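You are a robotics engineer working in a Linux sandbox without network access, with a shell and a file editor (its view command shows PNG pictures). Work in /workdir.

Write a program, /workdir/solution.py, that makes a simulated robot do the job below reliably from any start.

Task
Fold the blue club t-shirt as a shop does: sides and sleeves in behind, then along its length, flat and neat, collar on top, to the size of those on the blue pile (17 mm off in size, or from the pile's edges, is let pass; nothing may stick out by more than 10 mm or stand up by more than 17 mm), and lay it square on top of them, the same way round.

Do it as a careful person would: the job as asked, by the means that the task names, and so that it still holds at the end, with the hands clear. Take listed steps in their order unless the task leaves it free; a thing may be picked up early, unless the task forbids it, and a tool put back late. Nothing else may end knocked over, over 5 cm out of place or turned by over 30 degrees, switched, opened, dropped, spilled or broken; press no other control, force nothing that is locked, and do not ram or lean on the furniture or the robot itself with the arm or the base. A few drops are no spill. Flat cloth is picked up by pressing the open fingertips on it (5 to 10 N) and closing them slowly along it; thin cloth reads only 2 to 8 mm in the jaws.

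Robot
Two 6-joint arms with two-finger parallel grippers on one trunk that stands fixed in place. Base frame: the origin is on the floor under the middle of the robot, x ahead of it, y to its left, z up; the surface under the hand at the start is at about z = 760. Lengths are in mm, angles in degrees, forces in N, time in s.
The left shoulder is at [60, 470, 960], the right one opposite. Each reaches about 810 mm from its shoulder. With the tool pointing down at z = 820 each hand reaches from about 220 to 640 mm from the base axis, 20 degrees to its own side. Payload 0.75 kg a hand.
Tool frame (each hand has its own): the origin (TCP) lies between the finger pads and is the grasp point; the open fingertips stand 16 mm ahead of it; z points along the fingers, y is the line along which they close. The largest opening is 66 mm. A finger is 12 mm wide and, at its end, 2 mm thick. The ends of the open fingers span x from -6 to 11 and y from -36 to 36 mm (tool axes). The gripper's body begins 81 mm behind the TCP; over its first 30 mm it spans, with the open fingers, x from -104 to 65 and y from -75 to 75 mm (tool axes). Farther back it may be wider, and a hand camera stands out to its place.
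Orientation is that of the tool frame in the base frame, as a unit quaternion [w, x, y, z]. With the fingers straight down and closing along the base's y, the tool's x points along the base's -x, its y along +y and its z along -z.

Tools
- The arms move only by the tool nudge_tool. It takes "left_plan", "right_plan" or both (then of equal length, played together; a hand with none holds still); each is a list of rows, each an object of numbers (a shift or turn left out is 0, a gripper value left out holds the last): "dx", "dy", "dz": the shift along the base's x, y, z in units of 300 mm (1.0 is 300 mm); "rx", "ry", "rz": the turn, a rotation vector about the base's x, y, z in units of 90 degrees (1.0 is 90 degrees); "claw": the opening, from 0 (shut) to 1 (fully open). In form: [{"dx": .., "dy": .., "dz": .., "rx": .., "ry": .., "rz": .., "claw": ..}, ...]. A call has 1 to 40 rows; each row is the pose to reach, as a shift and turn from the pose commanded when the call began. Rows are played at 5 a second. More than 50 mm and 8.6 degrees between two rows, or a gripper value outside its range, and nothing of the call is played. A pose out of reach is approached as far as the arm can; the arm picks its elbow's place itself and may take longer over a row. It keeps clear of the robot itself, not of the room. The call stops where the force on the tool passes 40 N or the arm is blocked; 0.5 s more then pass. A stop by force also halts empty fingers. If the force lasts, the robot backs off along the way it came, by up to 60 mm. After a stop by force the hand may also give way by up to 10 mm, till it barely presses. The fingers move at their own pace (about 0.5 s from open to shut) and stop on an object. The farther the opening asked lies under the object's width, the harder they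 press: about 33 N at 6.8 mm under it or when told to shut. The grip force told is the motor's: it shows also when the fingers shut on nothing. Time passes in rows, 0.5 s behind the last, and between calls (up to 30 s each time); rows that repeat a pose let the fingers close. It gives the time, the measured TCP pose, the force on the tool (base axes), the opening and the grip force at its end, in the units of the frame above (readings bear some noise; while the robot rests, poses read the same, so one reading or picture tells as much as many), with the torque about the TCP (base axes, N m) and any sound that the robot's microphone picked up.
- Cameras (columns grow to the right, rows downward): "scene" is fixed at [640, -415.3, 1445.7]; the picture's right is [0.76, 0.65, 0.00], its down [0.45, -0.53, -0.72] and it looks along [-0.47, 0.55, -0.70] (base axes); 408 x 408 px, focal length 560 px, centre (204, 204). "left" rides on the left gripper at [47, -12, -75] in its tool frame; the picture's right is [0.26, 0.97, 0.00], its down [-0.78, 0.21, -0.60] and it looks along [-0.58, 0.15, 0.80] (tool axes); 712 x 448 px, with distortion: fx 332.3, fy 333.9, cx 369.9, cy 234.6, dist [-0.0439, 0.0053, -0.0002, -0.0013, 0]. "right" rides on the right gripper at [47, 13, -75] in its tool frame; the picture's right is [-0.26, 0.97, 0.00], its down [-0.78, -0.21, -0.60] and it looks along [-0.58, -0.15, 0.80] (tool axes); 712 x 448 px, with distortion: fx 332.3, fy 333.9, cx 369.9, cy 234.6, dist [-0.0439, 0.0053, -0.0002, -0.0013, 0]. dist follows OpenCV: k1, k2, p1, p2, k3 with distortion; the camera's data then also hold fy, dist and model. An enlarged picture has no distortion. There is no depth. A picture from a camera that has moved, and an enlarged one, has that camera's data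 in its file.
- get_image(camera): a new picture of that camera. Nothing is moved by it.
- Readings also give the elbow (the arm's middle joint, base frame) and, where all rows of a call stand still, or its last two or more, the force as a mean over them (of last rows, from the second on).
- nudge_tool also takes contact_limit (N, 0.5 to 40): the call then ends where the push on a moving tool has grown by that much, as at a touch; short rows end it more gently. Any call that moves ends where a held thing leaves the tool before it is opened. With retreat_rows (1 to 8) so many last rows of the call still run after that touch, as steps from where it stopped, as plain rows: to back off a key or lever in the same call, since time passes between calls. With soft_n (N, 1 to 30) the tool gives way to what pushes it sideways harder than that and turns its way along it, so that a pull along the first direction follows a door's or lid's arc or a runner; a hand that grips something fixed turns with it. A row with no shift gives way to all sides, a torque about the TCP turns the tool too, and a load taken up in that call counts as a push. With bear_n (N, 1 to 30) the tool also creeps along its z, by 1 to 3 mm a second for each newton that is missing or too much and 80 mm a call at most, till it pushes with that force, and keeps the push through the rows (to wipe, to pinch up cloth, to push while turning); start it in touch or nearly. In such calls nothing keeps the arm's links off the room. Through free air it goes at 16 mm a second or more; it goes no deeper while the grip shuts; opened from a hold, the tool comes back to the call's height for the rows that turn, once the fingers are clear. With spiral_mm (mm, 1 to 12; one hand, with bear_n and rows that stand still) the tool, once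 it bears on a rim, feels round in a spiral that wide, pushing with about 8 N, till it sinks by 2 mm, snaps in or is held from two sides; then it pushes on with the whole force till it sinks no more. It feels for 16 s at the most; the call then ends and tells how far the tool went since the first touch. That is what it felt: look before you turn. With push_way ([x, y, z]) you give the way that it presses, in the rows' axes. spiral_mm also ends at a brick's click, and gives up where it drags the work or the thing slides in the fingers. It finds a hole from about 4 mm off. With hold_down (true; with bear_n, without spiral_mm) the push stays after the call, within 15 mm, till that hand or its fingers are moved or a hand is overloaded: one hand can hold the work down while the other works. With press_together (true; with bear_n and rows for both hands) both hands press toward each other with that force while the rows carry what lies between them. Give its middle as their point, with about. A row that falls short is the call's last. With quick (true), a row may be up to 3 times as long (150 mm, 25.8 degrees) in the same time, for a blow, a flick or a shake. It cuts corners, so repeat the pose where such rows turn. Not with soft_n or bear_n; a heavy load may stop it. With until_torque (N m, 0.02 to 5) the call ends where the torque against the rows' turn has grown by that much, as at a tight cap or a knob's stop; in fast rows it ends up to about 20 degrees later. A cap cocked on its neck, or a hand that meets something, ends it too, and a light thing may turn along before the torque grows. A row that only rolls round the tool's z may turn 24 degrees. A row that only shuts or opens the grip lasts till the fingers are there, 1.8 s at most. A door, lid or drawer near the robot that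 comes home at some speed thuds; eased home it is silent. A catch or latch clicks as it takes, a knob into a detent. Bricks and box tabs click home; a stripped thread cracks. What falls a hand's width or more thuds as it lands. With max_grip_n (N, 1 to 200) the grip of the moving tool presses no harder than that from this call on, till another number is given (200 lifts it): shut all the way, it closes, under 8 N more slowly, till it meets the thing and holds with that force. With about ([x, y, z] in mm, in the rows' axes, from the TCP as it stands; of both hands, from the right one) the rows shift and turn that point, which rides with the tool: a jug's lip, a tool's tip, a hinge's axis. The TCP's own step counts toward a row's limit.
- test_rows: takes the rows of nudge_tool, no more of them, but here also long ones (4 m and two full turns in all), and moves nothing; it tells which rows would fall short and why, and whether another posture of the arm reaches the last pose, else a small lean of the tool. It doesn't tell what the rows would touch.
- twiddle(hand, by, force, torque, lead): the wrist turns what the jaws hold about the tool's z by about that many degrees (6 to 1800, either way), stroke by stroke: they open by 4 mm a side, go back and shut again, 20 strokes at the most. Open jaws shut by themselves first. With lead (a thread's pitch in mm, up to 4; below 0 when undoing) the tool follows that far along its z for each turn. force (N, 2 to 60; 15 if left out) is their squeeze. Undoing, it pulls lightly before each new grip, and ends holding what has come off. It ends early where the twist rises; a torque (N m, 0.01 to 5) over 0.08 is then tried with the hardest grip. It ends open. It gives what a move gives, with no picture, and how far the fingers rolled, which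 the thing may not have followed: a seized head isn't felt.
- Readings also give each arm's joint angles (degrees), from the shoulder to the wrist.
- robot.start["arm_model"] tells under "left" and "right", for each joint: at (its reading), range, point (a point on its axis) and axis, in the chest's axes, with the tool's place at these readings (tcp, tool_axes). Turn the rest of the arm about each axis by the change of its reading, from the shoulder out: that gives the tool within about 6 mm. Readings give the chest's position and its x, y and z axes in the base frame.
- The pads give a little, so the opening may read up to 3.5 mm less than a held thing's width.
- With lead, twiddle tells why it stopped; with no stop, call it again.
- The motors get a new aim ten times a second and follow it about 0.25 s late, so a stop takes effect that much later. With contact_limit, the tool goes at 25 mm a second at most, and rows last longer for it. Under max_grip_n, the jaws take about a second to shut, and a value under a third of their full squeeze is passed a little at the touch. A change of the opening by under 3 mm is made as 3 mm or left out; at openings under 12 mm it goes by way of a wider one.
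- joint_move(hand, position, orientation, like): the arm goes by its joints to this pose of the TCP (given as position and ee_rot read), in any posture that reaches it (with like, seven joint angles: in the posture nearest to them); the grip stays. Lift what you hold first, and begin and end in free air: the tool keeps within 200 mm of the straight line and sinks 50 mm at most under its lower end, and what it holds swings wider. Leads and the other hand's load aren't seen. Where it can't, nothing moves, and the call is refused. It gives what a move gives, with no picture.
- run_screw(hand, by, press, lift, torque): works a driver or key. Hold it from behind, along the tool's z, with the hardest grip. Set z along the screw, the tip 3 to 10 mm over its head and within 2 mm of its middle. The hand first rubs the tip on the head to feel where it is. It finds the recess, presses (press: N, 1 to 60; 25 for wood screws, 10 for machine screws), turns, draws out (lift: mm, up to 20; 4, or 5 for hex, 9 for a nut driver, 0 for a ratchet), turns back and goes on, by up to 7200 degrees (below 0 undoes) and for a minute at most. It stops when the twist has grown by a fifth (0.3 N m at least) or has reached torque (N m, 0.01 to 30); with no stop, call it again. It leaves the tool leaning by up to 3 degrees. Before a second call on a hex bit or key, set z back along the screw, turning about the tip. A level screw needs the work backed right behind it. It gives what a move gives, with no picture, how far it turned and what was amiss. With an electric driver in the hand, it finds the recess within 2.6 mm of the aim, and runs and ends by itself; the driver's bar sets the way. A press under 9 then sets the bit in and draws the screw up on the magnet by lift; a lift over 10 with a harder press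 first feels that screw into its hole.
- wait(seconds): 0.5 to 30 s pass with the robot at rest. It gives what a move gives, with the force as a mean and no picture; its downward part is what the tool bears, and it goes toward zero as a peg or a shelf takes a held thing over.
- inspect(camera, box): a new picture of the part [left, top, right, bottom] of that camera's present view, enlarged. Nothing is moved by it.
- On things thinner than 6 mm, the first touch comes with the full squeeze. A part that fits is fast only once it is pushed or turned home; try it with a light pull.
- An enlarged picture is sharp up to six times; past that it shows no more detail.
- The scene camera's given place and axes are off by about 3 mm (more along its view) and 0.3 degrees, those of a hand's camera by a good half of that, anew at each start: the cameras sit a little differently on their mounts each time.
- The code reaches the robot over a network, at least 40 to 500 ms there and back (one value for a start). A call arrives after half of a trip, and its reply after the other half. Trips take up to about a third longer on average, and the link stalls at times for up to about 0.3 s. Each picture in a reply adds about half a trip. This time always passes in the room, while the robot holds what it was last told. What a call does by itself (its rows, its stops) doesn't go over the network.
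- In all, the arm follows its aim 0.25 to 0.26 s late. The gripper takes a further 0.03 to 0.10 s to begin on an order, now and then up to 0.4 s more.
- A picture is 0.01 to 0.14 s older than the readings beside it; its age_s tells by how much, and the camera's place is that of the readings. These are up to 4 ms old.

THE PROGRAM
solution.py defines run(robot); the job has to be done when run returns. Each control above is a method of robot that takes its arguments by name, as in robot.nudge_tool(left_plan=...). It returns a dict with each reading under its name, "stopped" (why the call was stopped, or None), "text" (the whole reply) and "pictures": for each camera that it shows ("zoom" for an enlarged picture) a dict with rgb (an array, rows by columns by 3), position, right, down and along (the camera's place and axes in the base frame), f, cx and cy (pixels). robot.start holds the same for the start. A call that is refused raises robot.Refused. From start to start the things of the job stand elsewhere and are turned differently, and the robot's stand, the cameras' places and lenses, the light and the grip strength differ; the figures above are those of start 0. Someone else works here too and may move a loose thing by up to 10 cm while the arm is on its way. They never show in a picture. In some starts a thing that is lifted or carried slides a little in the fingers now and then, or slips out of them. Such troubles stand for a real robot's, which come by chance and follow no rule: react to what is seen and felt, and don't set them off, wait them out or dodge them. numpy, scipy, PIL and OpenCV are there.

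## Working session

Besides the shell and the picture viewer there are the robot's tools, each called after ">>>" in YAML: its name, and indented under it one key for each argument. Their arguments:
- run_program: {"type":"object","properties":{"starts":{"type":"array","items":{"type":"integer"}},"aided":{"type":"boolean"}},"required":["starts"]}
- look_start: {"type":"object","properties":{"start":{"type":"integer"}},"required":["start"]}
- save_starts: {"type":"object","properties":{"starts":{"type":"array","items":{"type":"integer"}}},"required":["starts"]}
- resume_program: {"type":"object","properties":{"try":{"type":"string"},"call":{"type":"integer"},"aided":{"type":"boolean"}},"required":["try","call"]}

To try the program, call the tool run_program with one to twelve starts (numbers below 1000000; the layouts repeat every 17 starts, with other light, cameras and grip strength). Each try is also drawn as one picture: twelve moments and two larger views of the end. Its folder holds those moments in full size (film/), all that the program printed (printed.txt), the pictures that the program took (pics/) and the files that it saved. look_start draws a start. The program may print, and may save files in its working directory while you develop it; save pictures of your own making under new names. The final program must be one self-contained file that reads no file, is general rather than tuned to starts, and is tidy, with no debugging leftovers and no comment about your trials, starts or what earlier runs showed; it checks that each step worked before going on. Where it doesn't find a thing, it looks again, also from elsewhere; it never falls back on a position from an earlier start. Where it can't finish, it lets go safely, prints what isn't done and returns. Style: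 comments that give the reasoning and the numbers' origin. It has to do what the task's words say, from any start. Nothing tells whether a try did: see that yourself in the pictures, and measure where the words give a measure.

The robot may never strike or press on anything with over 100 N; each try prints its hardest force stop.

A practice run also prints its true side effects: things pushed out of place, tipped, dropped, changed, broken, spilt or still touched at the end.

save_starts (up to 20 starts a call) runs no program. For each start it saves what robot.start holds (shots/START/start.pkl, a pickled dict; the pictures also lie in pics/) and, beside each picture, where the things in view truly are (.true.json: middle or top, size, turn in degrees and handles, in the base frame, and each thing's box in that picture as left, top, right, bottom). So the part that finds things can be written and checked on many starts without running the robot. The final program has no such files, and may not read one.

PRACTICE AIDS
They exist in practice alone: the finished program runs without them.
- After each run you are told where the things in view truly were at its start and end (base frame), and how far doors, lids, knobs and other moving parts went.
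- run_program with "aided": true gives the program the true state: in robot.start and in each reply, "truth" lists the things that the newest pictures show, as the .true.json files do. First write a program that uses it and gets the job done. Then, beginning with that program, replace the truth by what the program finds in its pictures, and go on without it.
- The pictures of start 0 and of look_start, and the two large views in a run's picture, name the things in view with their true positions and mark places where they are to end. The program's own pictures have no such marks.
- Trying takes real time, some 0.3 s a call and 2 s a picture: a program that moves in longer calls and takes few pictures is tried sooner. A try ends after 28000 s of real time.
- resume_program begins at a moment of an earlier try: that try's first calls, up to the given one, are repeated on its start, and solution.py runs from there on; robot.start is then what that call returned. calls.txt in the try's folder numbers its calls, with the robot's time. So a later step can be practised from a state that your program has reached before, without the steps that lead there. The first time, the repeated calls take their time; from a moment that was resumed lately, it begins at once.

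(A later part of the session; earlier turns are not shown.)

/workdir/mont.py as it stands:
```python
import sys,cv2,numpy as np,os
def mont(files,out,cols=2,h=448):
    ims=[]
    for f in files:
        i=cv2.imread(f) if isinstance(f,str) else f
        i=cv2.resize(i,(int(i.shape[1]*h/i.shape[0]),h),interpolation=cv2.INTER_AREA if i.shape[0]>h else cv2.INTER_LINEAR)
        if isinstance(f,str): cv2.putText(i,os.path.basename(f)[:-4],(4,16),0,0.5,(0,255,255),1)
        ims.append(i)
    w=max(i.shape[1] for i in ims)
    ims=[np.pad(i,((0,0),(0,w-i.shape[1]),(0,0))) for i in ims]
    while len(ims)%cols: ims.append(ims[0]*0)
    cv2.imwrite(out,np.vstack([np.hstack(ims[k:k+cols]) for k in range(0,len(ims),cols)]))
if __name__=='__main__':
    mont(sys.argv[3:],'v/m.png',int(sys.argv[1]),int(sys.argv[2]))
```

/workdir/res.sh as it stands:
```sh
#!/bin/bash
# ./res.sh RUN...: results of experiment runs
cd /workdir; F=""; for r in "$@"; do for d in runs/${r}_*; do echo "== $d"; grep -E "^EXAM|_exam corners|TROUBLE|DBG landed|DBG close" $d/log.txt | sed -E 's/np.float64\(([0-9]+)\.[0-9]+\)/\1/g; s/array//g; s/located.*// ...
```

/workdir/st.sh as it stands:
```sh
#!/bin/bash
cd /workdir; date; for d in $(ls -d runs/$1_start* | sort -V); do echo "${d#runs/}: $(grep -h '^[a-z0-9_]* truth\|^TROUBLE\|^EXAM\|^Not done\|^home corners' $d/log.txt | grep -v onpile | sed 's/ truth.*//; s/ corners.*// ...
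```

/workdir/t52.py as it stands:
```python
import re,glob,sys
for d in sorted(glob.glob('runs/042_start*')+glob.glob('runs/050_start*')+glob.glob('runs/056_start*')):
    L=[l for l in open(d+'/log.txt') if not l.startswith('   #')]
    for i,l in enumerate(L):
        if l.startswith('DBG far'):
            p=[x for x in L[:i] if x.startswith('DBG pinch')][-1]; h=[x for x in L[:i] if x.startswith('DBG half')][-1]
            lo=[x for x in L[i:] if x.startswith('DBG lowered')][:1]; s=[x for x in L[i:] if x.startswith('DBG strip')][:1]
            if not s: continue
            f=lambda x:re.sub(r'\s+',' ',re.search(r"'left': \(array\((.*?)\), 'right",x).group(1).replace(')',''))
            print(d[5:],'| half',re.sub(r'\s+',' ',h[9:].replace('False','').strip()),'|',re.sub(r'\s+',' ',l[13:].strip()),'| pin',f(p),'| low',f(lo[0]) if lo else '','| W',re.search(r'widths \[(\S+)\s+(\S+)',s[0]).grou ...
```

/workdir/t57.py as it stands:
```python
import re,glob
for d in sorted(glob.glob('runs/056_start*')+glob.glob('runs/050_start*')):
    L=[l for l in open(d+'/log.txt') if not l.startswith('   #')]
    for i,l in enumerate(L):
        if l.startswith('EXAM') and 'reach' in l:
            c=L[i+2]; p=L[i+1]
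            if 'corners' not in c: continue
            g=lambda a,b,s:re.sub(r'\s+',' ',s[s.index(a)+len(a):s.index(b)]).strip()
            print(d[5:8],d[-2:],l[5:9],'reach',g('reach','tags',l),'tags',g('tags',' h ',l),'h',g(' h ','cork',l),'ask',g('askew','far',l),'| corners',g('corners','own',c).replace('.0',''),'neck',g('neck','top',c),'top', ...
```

```bash
cd /workdir && ./st.sh 057 | cut -c1-600; grep -c ACCEPTED runs/057_*/log.txt; sed -i "s#glob.glob('runs/042_start\*')+glob.glob('runs/050_start\*')+glob.glob('runs/056_start\*')#glob.glob('runs/%s_start*'%sys.argv[1])#" t52.py; python3 t52.py 057; sed -i "s#glob.glob('runs/056_start\*')+glob.glob('runs/050_start\*')#glob.glob('runs/%s_start*'%__import__('sys').argv[1])#" t57.py; python3 t57.py 057; ./res.sh 057 >/dev/null 2>&1
```

```text
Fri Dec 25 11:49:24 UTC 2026
057_start68: 70_line 95_line 129_open 173_turn 215_turn 259_turn 303_turn 351_turn 382_strip ('the sides are not folded in straight') 403_trouble 438_packet 477_ready 534_exam TROUBLE t=534 Botched('the shirt stands up by 23 mm') Not done: the shirt does not lie folded on the pile as asked (the shirt stands up by 23 mm home 

057_start69: 55_line 86_line 124_open 161_line 187_open 233_turn 277_turn 329_turn 365_strip 403_packet 469_ready 526_exam home 

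057_start71: 56_line 88_line 122_open 169_turn 214_turn 261_turn 295_strip 328_packet ("the folded shirt is not of the pile's size") 350_trouble ("the folded shirt is not of the pile's size") 372_trouble 409_line 441_open 479_line 511_line 538_open ('the shirt has not come to lie flat') Not done: the shirt does not lie folded on the pile as asked (the shirt has not come to li home 

057_start72: 53_line 79_line 111_open 142_open 190_turn 232_turn 282_turn 310_strip 344_packet 385_ready 445_exam TROUBLE t=445 Botched('the shirt stands up by 21 mm') Not done: the shirt does not lie folded on the pile as asked (the shirt stands up by 21 mm home 

057_start73: 53_line 81_line 117_open 195_turn 231_strip 264_packet 334_ready 392_exam TROUBLE t=392 Botched('the shirt stands up by 25 mm') 409_trouble 442_off 490_line 562_line 597_open ('the shirt has not come to lie flat') Not done: the shirt does not lie folded on the pile as asked (the shirt has not come to li home 

057_start75: 54_line 80_line 120_open 170_turn 208_turn 253_turn 285_strip 317_packet 354_ready 406_exam TROUBLE t=406 Botched("the shirt's print does not lie square as the pile's does") 422_trouble 456_off 497_line 532_line 563_open ('the shirt has not come to lie flat') Not done: the shirt does not lie folded on the pile as asked (the shirt has not come to li home 

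057_start77: 54_line 85_line 121_open 170_turn 201_strip 242_packet 284_ready 338_exam TROUBLE t=338 Botched('again for practice') 355_trouble 416_off 463_line 489_line 526_open ('the shirt has not come to lie flat') Not done: the shirt does not lie folded on the pile as asked (the shirt has not come to li home 

057_start78: 52_line 83_line 118_open 152_open 191_turn 232_turn 281_turn 317_strip 350_packet 413_ready 473_exam TROUBLE t=473 Botched("the shirt's print does not lie square as the pile's does") Not done: the shirt does not lie folded on the pile as asked (the shirt's print does not l home 

057_start81: 50_line 80_line 107_open 146_line 170_open 203_line 233_line 264_open 295_open 326_line 355_open 402_turn 436_strip 476_packet 563_ready 624_exam TROUBLE t=624 Botched("the shirt's size is off the pile's by [ 8. 16.] mm") Not done: the shirt does not lie folded on the pile as asked (the shirt's size is off the  home 

057_start82: 59_line 94_line 133_open 172_line 207_open 247_open 290_turn 336_turn 395_turn 433_strip 473_packet ("the folded shirt is not of the pile's size") 497_trouble ("the folded shirt is not of the pile's size") 522_trouble ('the shirt has not come to lie flat') Not done: the shirt does not lie folded on the pile as asked (the shirt has not come to li home 

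057_start84: 57_line 88_line 125_open 164_line 201_open 234_line 266_line 301_open 350_turn 381_strip 417_packet 458_ready 520_exam TROUBLE t=520 Botched("the shirt's print does not lie square as the pile's does") Not done: the shirt does not lie folded on the pile as asked (the shirt's print does not l home 

057_start100: 53_line 85_line 124_open 177_turn 211_strip 246_packet ("the folded shirt is not of the pile's size") 267_trouble ("the folded shirt is not of the pile's size") 288_trouble 321_line 354_open 393_line 419_line 459_open 500_line 532_open ('the shirt has not come to lie flat') Not done: the shirt does not lie folded on the pile as asked (the shirt has not come to li home 

runs/057_start100/log.txt:0
runs/057_start68/log.txt:0
runs/057_start69/log.txt:1
runs/057_start71/log.txt:0
runs/057_start72/log.txt:0
runs/057_start73/log.txt:0
runs/057_start75/log.txt:0
runs/057_start77/log.txt:1
runs/057_start78/log.txt:0
runs/057_start81/log.txt:0
runs/057_start82/log.txt:0
runs/057_start84/log.txt:0
057_start100 | half 3.9 [415.7 49.3] 275 [74.6 86.4] 6 | [ 30.2 302.7] [137.6 228.8] fold [ 89. 109.6] | pin [-3.1, -4. , 6.2], 3.0, -80, 28 | low [-1.4, 1.6, 0. ], 3.0, -80, 8 | W ('143.5', '156.')
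057_start68 | half 3.3 [420.6 42.8] 269 [86. 84.8] 10 | [ 29.9 312.1] [153.4 228.6] fold [ 89. 111.2] | pin [ 2.9, -5.2, 5. ], 3.2, -61, 28 | low [-1.8, 2.4, -1.7], 3.0, -61, 4 | W ('134.5', '144.')
057_start69 | half 4.1 [414.1 40.9] 272 [83.4 92.4] 6 | [ 25.3 308.4] [149.3 226.9] fold [ 89. 103.6] | pin [ 0.4, -5.5, 6.5], 2.3, -83, 32 | low [-2. , 3.2, -1.2], 2.3, -83, 4 | W ('155.5', '168.')
057_start71 | half 3.3 [398.7 49.8] 273 [73.1 84.9] 3 | [ 21.3 306.1] [148. 224.6] fold [ 89. 111.1] | pin [-1.5, -0.8, 4.5], 2.2, -87, 28 | low [-0.8, 2.7, -1.3], 2.2, -86, 0 | W ('154.', '159.')
057_start72 | half 3.3 [414.9 38.6] 272 [78.5 93.7] 9 | [ 28.4 316.5] [142.4 222. ] fold [ 89. 102.3] | pin [-1.1, -5.5, 8.7], 2.9, -83, 40 | low [-0.6, 3.6, 1.2], 2.9, -83, 8 | W ('156.', '168.')
057_start73 | half 1.9 [417.2 41.7] 272 [100. 99.3] 8 | [ 18.9 309.3] [141.9 229.7] fold [80. 96.7] | pin [-1.1, -2.1, 5.7], 2.2, -83, 32 | low [ 0. , 3.9, -1.6], 1.9, -83, 0 | W ('169.', '181.')
057_start75 | half 3.3 [424.7 25. ] 270 [89.2 96.3] 3 | [ 28.9 297.4] [155.1 228.5] fold [89. 99.7] | pin [ 3. , -3.8, 10.4], 5.2, -20, 40 | low [3. , 2.2, 2. ], 2.9, -20, 8 | W ('143.5', '153.')
057_start77 | half 3.1 [379.4 43.2] 277 [63.3 92.1] 3 | [ 14.6 321.2] [138.9 244.5] fold [ 89. 103.9] | pin [ 0.5, -0.5, 3.5], 2.1, -83, 16 | low [-2.3, 2.6, -0.6], 2.1, -83, 0 | W ('151.5', '153.5')
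057_start78 | half 3.6 [427.1 39.2] 268 [91.6 83. ] 10 | [ 23.4 314.8] [148.1 231.1] fold [ 88.4 113. ] | pin [-0.6, -4.5, 6.4], 3.2, -67, 32 | low [-1.1, 1.4, 2.2], 3.2, -68, 8 | W ('138.5', '149.5')
057_start81 | half 3.8 [423. 40.] 275 [78.1 91.2] 5 | [ 19.4 334.8] [144. 233.7] fold [ 89. 104.8] | pin [-0.9, -1.7, 5.2], 2.5, -80, 32 | low [-0.6, 2.7, -1.6], 2.5, -80, 4 | W ('145.', '156.')
057_start82 | half 3.8 [393.5 40.1] 272 [65.8 77.9] 5 | [ 15.2 309.2] [147.6 225.8] fold [ 89. 118.1] | pin [ 1.6, -1. , 7.2], 2.6, -88, 28 | low [-2.9, 2.1, 0.1], 2.6, -88, 0 | W ('146.5', '162.')
057_start84 | half 3.7 [409. 40.5] 273 [94. 96.9] 7 | [ 19.6 311.6] [149.2 222. ] fold [86. 99.1] | pin [ 2.4, -2.4, 8.2], 2.1, -77, 28 | low [2. , 4.5, 0.4], 2.1, -77, 0 | W ('158.5', '169.')
057 68 0534 reach [ 98. 90. 124. 90.] tags [0. 0. 4. 0.] h 44.0 ask 4.4 | corners [[-110, 76], [-100, -83], [75, -82], [92, 81]] neck [89.4 24.4] top 44.0
057 69 0526 reach [116. 98. 114. 100.] tags [2. 0. 6. 0.] h 36.0 ask -2.2 | corners [[-113, 72], [-101, -87], [99, -85], [81, 104]] neck [104.9 -5.7] top 33.0
057 72 0445 reach [124. 108. 108. 84.] tags [4. 0. 0. 0.] h 42.0 ask 4.1 | corners [[-100, 88], [-93, -77], [107, -61], [84, 110]] neck [108.7 20.9] top 41.0
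057 73 0392 reach [112. 86. 118. 112.] tags [0. 0. 0. 0.] h 46.0 ask -0.6 | corners [[-102, 74], [-109, -88], [118, -68], [97, 86]] neck [109.8 -13.9] top 47.0
057 75 0406 reach [ 98. 88. 134. 108.] tags [0. 2. 8. 0.] h 42.0 ask -14.3 | corners [[-111, -67], [103, -74], [87, 85], [-107, 85]] neck [ 95. -24.2] top 41.0
057 77 0338 reach [110. 96. 114. 96.] tags [2. 0. 0. 0.] h 34.0 ask -1.1 | corners [[-109, 82], [-101, -83], [112, -86], [90, 90]] neck [102.1 2.9] top 33.0
057 78 0473 reach [110. 104. 112. 102.] tags [2. 2. 0. 0.] h 36.0 ask 8.9 | corners [[-109, 82], [-89, -101], [91, -93], [103, 71]] neck [87. 34.] top 36.0
057 81 0624 reach [ 96. 84. 138. 120.] tags [0. 0. 8. 0.] h 36.0 ask -7.0 | corners [[-108, -89], [96, -90], [102, 67], [-113, 70]] neck [ 79. -10.4] top 36.0
057 84 0520 reach [122. 88. 110. 114.] tags [0. 0. 0. 0.] h 44.0 ask 11.7 | corners [[-93, -80], [117, -79], [115, 75], [-111, 78]] neck [109.8 22.4] top 44.0
```

View /workdir/v/m.png

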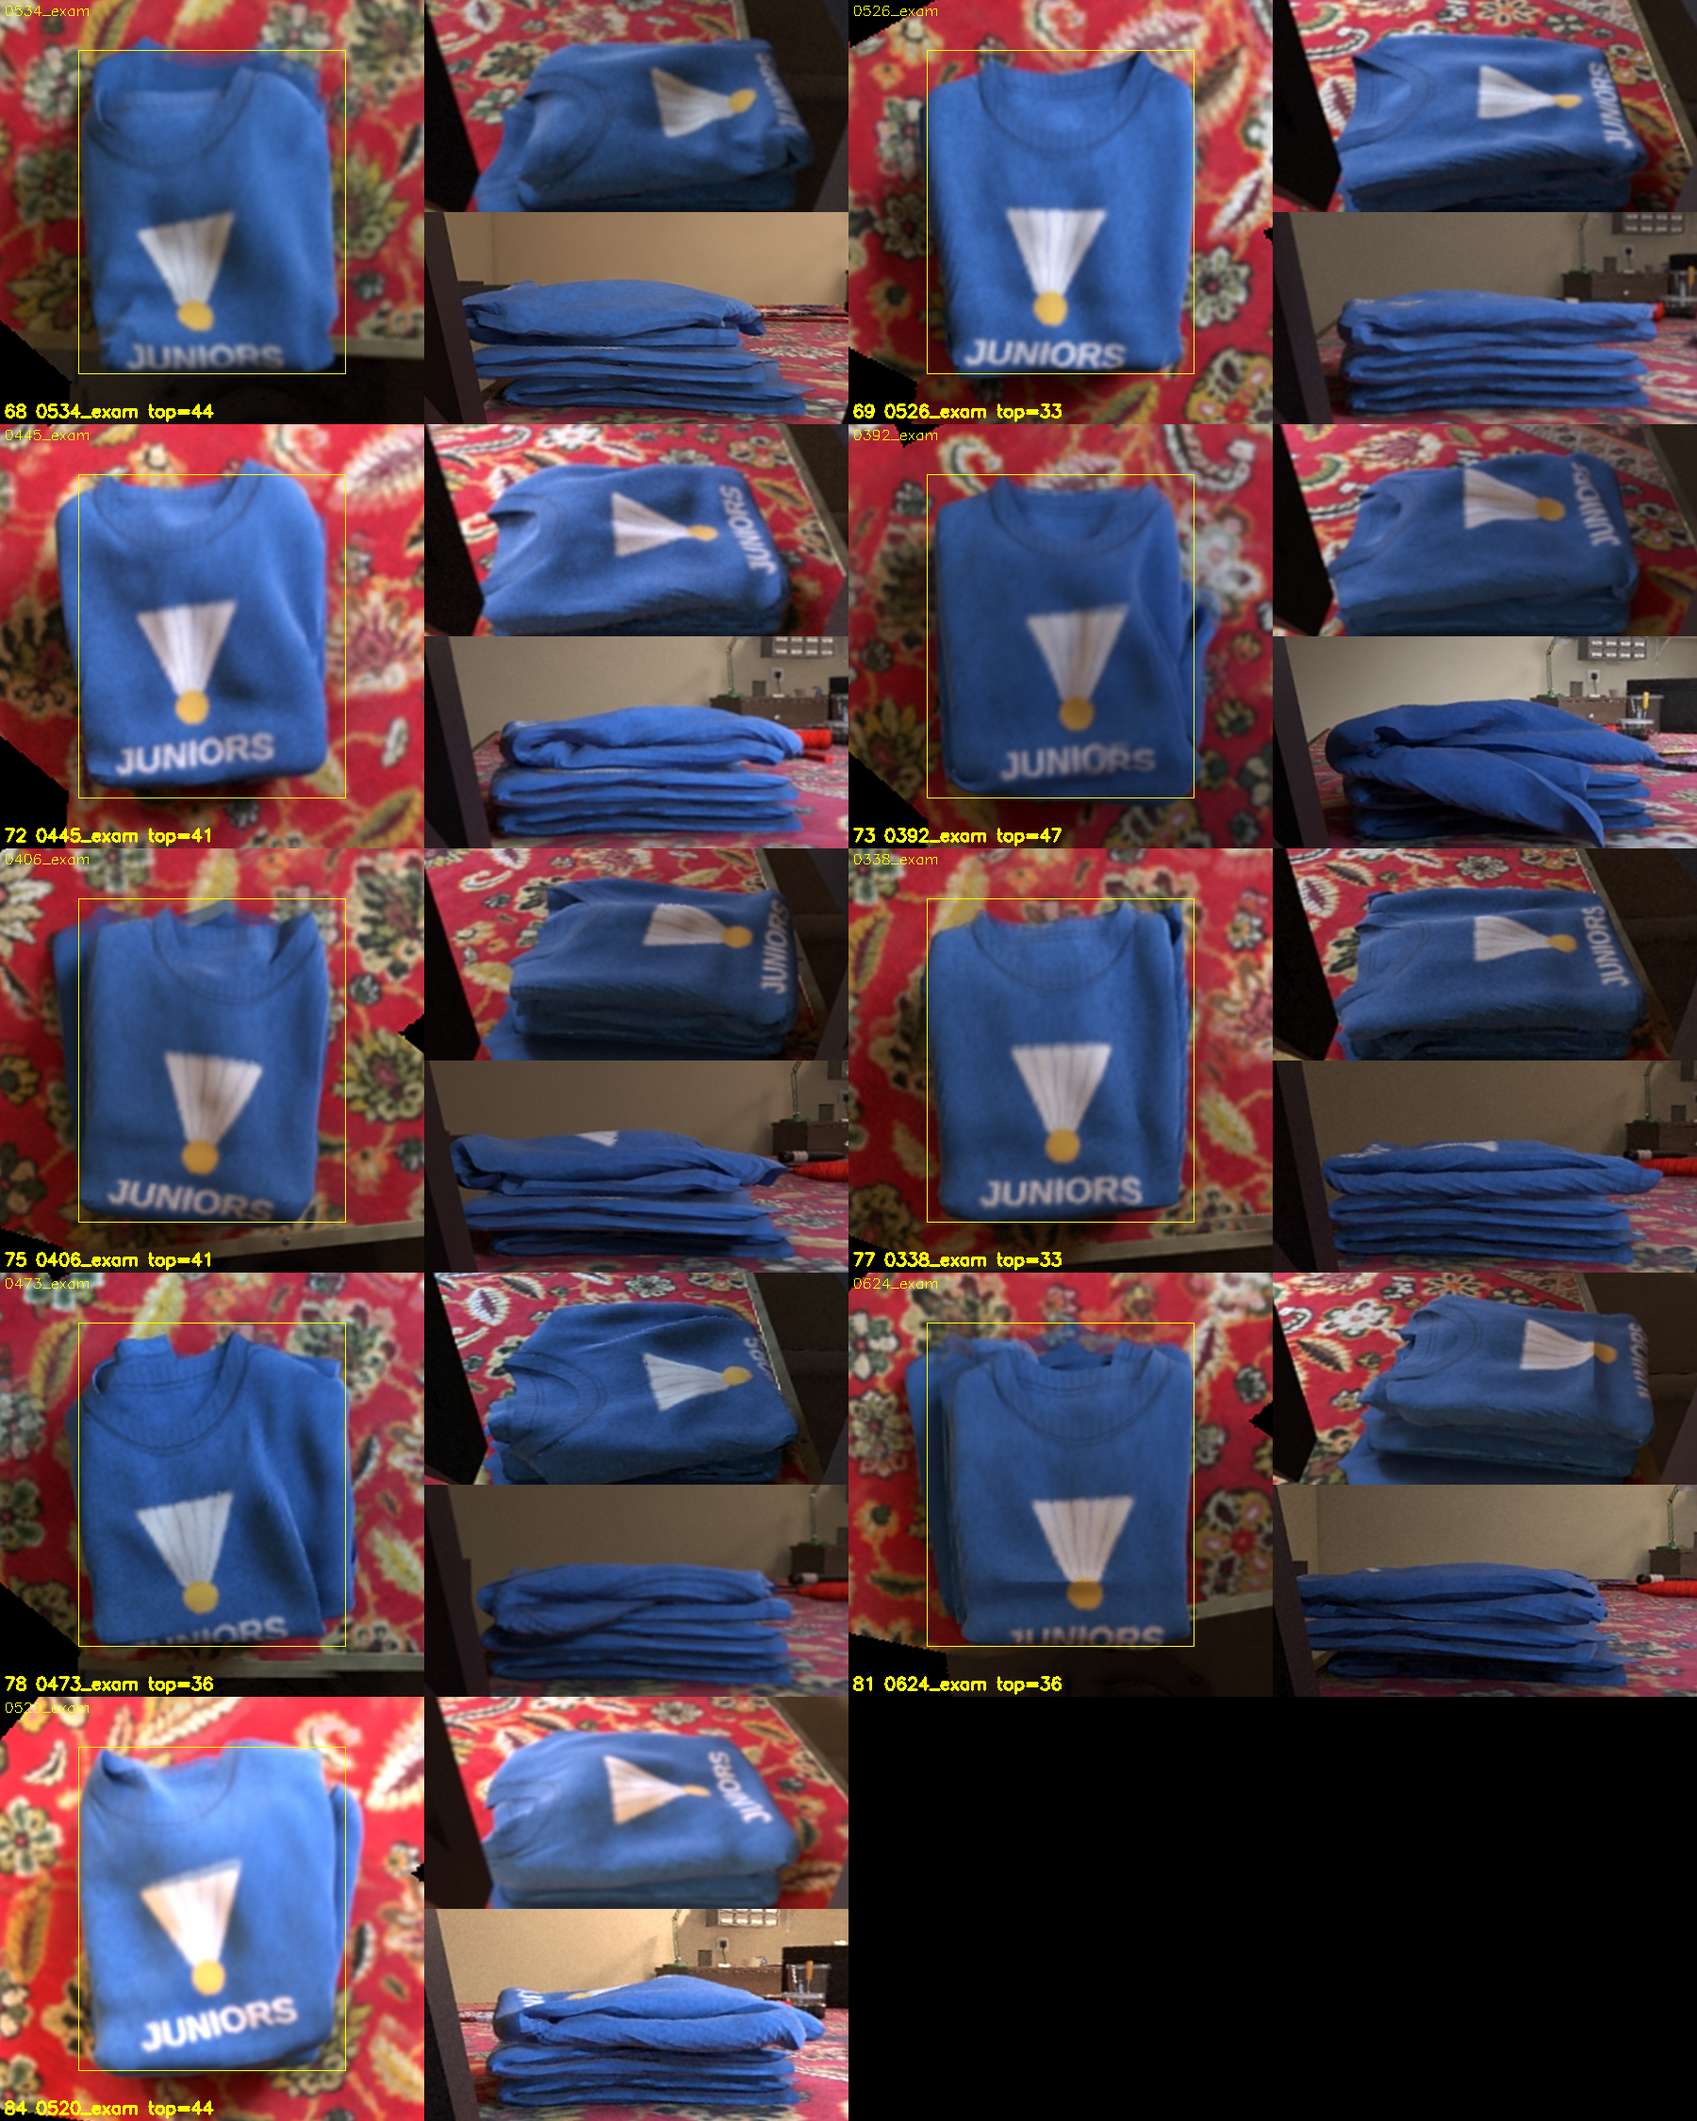

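```bash
cd /workdir && python3 crop.py '*_strip' 057 -10 290 -420 90 1.15 3 68 69 71 72 73 75 77 78 81 82 84 100; cp v/m.png v/strips.png; python3 crop.py '*_packet' 057 0 290 -290 40 1.35 4 68 69 71 72 73 75 77 78 81 82 84 100; for s in 68 69 71 72 73 75 77 78 81 82 84 100; do echo "== $s"; grep -v '^   #' runs/057_start$s/log.txt | awk '/^DBG strip/{a=$0} /^DBG hem /{print a; print p; print} /^DBG pinch/{p=$0} /^DBG packet/&&!k{print;k=1}' | sed 's/array//g; s/  */ /g' | cut -c1-250; done
```

```text
== 68
DBG strip [402.7 43.8] 274 widths [136.5 144. 150. 154.5 164.5 172.5 167. ] hem [14.5 -5.5 0. 0. 3. ] collar [400.5 418. 414. 415. 416.5 419. 423. 430. 437.5 421.5 400.5]
DBG pinch {'left': (([ 1.7, -3.7, 6.9]), 2.2, -11, 48), 'right': (([0.1, 1.8, 2.4]), 2.2, 69, 20)}
DBG hem hold [10.3 13.2] [-46.7 61.1] laid [389.3 223.3] 274.26232545240754 top 418.9516129032258
DBG packet [ 418.1 -121.3] -87 width [169. 178. 179.5 179.5 180. 154. ] fold [-107. -90.5 -100.5 -108.5 -104. ] collar [ 89. 95.5 100. 104.5 103. 98. 95.5 106.5 110. 115. 110.5 101.5 95.5]
== 69
DBG strip [419.6 42.3] 272 widths [155.5 168. 170.5 170.5 173.5 181. 176.5] hem [-15.5 -11.5 -7.5 -7. -9. ] collar [411.5 421.5 427.5 421.5 419. 419.5 421.5 422. 426.5 418. 409.5]
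DBG pinch {'left': (([ 2.5, -5. , 6.8]), 2.5, 172, 36), 'right': (([ 1.5, -0.1, 3.1]), 2.9, 37, 24)}
DBG hem hold [3. 3.6] [-59.5 68.3] laid [414.8 221.3] 271.5540248274177 top 420.8225806451613
DBG packet [ 427.1 -113.8] -90 width [184. 184. 178. 179.5 181. 176.5] fold [-101. -102. -105. -90. -104.5] collar [ 96.5 102.5 98. 96.5 96.5 93.5 94. 107.5 109.5 110.5 107.5 104. 95.5]
== 71
DBG strip [405.1 54.9] 273 widths [154. 159. 166. 168. 168.5 180.5 173.5] hem [-6. -2.5 -2.5 -1. -2.5] collar [413. 426.5 427. 422. 421. 422. 422.5 426.5 430.5 421. 414. ]
DBG pinch {'left': (([-0.8, -4.2, 5.4]), 2.8, -7, 48), 'right': (([1. , 0.5, 5.2]), 1.8, 53, 24)}
DBG hem hold [10.2 9.6] [-63.5 66. ] laid [396.3 219.6] 273.0341156523275 top 423.19354838709677
DBG packet [ 388.7 -118.3] -91 width [180. 181. 178.5 182.5 181. 176.5] fold [-93.5 -91.5 -92. -90. -92. ] collar [ 97.5 107. 105.5 106.5 107.5 106. 101. 99.5 99. 97.5 97. 102.5 97.5]
== 72
DBG strip [420.7 42.6] 272 widths [156. 168. 174. 182. 176.5 185.5 176.5] hem [-12. -8. -6. -3.5 -7.5] collar [402.5 415. 423.5 419. 416.5 415.5 415.5 417.5 422.5 421. 410. ]
DBG pinch {'left': (([ 3.5, -7.3, 9.3]), 2.2, 172, 36), 'right': (([ 1.6, -0.2, 4.3]), 2.6, 37, 24)}
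DBG hem hold [7.4 5.3] [-59.6 67.8] laid [415.9 218.5] 271.57211536251526 top 417.19354838709677
DBG packet [ 411. -114.4] -92 width [182. 183.5 190.5 190.5 189. 186.5] fold [-100.5 -98.5 -97. -95. -93.5] collar [ 95.5 102.5 102.5 103.5 97. 93.5 93. 109. 110. 105.5 102. 106.5 109. ]
== 73
DBG strip [411.1 47.1] 273 widths [169. 181. 186. 181. 181. 183. 175.] hem [-1. -2.5 0. -1.5 1. ] collar [401.5 413. 421.5 418.5 417.5 415.5 419. 421.5 426. 432. 420.5]
DBG pinch {'left': (([ 2.1, -5. , 8.4]), 2.8, 3, 52), 'right': (([1.4, 0.3, 0.8]), 2.2, 23, 24)}
DBG hem hold [15.1 13.8] [-66.6 76.1] laid [403.6 215.9] 272.5301027176379 top 419.16129032258067
DBG packet [ 400.2 -107.5] -85 width [190.5 195.5 192.5 184.5 183.5 174. ] fold [-115.5 -99. -98. -93.5 -99. ] collar [101. 110. 106. 104.5 104.5 102.5 103.5 104.5 105.5 106. 108.5 111. 112.5]
== 75
DBG strip [411.4 31.9] 273 widths [143.5 153. 160. 173.5 174. 173.5 168. ] hem [-8. -4.5 3. 1.5 -1. ] collar [403.5 414. 429.5 423. 421.5 421.5 424. 426. 431.5 431. 415. ]
DBG pinch {'left': (([ 0.6, -6.9, 12. ]), 2.6, -7, 48), 'right': (([0.7, 0.2, 0.8]), 2.1, 58, 16)}
DBG hem hold [10.9 10.3] [-60.3 56.7] laid [401.1 222.6] 273.0838082091737 top 422.7903225806452
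DBG packet [ 418. -111.2] -91 width [173.5 175. 172. 167.5 169. 161.5] fold [-103.5 -102.5 -98. -94. -102. ] collar [ 89.5 96.5 102. 98. 96.5 96.5 96.5 96. 96. 97.5 100. 102.5 106. ]
== 77
DBG strip [393.3 45.5] 274 widths [151.5 153.5 160.5 165.5 168. 177. 173. ] hem [-0.5 -1. -4.5 -6.5 -4.5] collar [406. 413. 425. 417. 413.5 412.5 413. 415.5 420. 422.5 409.5]
DBG pinch {'left': (([ 1.8, -4. , 7.7]), 2.3, -11, 48), 'right': (([2.8, 3.1, 3.7]), 2.5, 39, 16)}
DBG hem hold [18.6 5.2] [-60.3 64.5] laid [380.4 211. ] 274.46481512194714 top 415.5483870967742
DBG packet [ 407.2 -127.3] -84 width [173. 173. 174. 177. 178. 176.] fold [-104.5 -104. -106. -105.5 -104.5] collar [ 96. 107. 103.5 100. 101. 98.5 94. 95. 96. 97. 101. 105.5 103. ]
== 78
DBG strip [408.2 42.2] 273 widths [138.5 149.5 157. 166. 173.5 183. 173.5] hem [-12.5 -12.5 -8. -3. 0. ] collar [411.5 419.5 416. 416.5 419. 421.5 426.5 436.5 427. 417. 403.5]
DBG pinch {'left': (([ 2.5, -3.2, 8.7]), 2.6, -12, 48), 'right': (([0.8, 2.7, 7.8]), 3.2, 63, 20)}
DBG hem hold [0.3 9.3] [-48.2 62.3] laid [398.3 224. ] 273.12212562468636 top 420.48387096774195
DBG packet [ 409.1 -128.2] -91 width [181. 193.5 200.5 197.5 188.5 167.5] fold [-103.5 -107. -106.5 -108.5 -104.5] collar [ 78. 76. 80. 93.5 95. 102. 93.5 91. 89.5 93.5 108.5 113. 113. ]
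== 81
DBG strip [425.9 46.1] 275 widths [145. 156. 162. 163.5 162.5 161. 157.5] hem [ 7.5 -5. -5.5 -6. -5.5] collar [386.5 407.5 414. 413. 413. 414. 418. 422.5 430. 429.5 422. ]
DBG pinch {'left': (([ 3.8, -5.7, 5.5]), 4.9, 170, 32), 'right': (([-0.4, 1.3, 5.5]), 3.8, 70, 24)}
DBG hem hold [18.5 2.7] [-54.4 57.9] laid [410.2 230.4] 274.87612559888345 top 416.5967741935484
DBG packet [ 424. -119.8] -87 width [169.5 164.5 166. 163. 159. 145.5] fold [-112.5 -113. -86. -108. -81.5] collar [ 80.5 90. 93.5 90. 91.5 110.5 113.5 111. 109.5 102.5 98. 90.5 83. ]
== 82
DBG strip [405.6 43.2] 272 widths [146.5 162. 170.5 173.5 175.5 181. 177. ] hem [-15. -12.5 -13. -10. -10.5] collar [417. 425.5 418. 415. 414. 414.5 417.5 421. 423. 412. 405.5]
DBG pinch {'left': (([ 0.1, -7.1, 7.9]), 2.6, -8, 48), 'right': (([0.3, 3.5, 5.8]), 2.3, 57, 20)}
DBG hem hold [ 4.1 -2. ] [-59.2 61. ] laid [398.8 213.1] 272.287558026351 top 417.0806451612903
DBG packet [ 404. -145.8] -91 width [184. 182.5 182.5 184. 179.5 153.5] fold [-100. -102. -104.5 -102. -110. ] collar [87. 84. 88. 89.5 89. 87.5 85.5 79.5 84. 85. 89. 92. 80. ]
== 84
DBG strip [402.5 42.8] 274 widths [158.5 169. 168. 172.5 171. 171. 158. ] hem [-1. -0.5 -1. 1. 1.5] collar [380. 397. 410. 409.5 411. 412. 414.5 420. 426.5 436. 423.5]
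DBG pinch {'left': (([ 0.7, -8.5, 10.9]), 3.9, -11, 52), 'right': (([2.2, 2.6, 6.6]), 3.4, 34, 20)}
DBG hem hold [19. 10.5] [-62.4 72.7] laid [389.9 212.3] 274.27531606536434 top 413.56451612903226
DBG packet [ 412.8 -130.2] -85 width [179. 174. 170. 165.5 162.5 149. ] fold [-112.5 -108.5 -105.5 -100. -92.5] collar [ 81. 85. 86. 85.5 84.5 82. 79. 88. 90. 90. 92. 97.5 102.5]
== 100
DBG strip [423.6 53.9] 274 widths [143.5 156. 165.5 172.5 172.5 173.5 177. ] hem [-2. -1. -0.5 0. -2.5] collar [401. 409.5 409.5 409. 411.5 412.5 413.5 417.5 421.5 425. 418. ]
DBG pinch {'left': (([ 3.2, -5.7, 8.7]), 2.1, -11, 48), 'right': (([0. , 3.4, 7.4]), 2.9, 64, 28)}
DBG hem hold [16. 6.6] [-55.8 61.1] laid [411.3 224.5] 274.0994811590381 top 413.9193548387097
DBG packet [ 433.4 -129.4] -89 width [175.5 176.5 183. 187. 187.5 144. ] fold [-106.5 -100.5 -97.5 -94. -107.5] collar [72.5 74. 68. 67. 68.5 69. 70.5 72.5 74.5 89. 89.5 88. 83.5]
```

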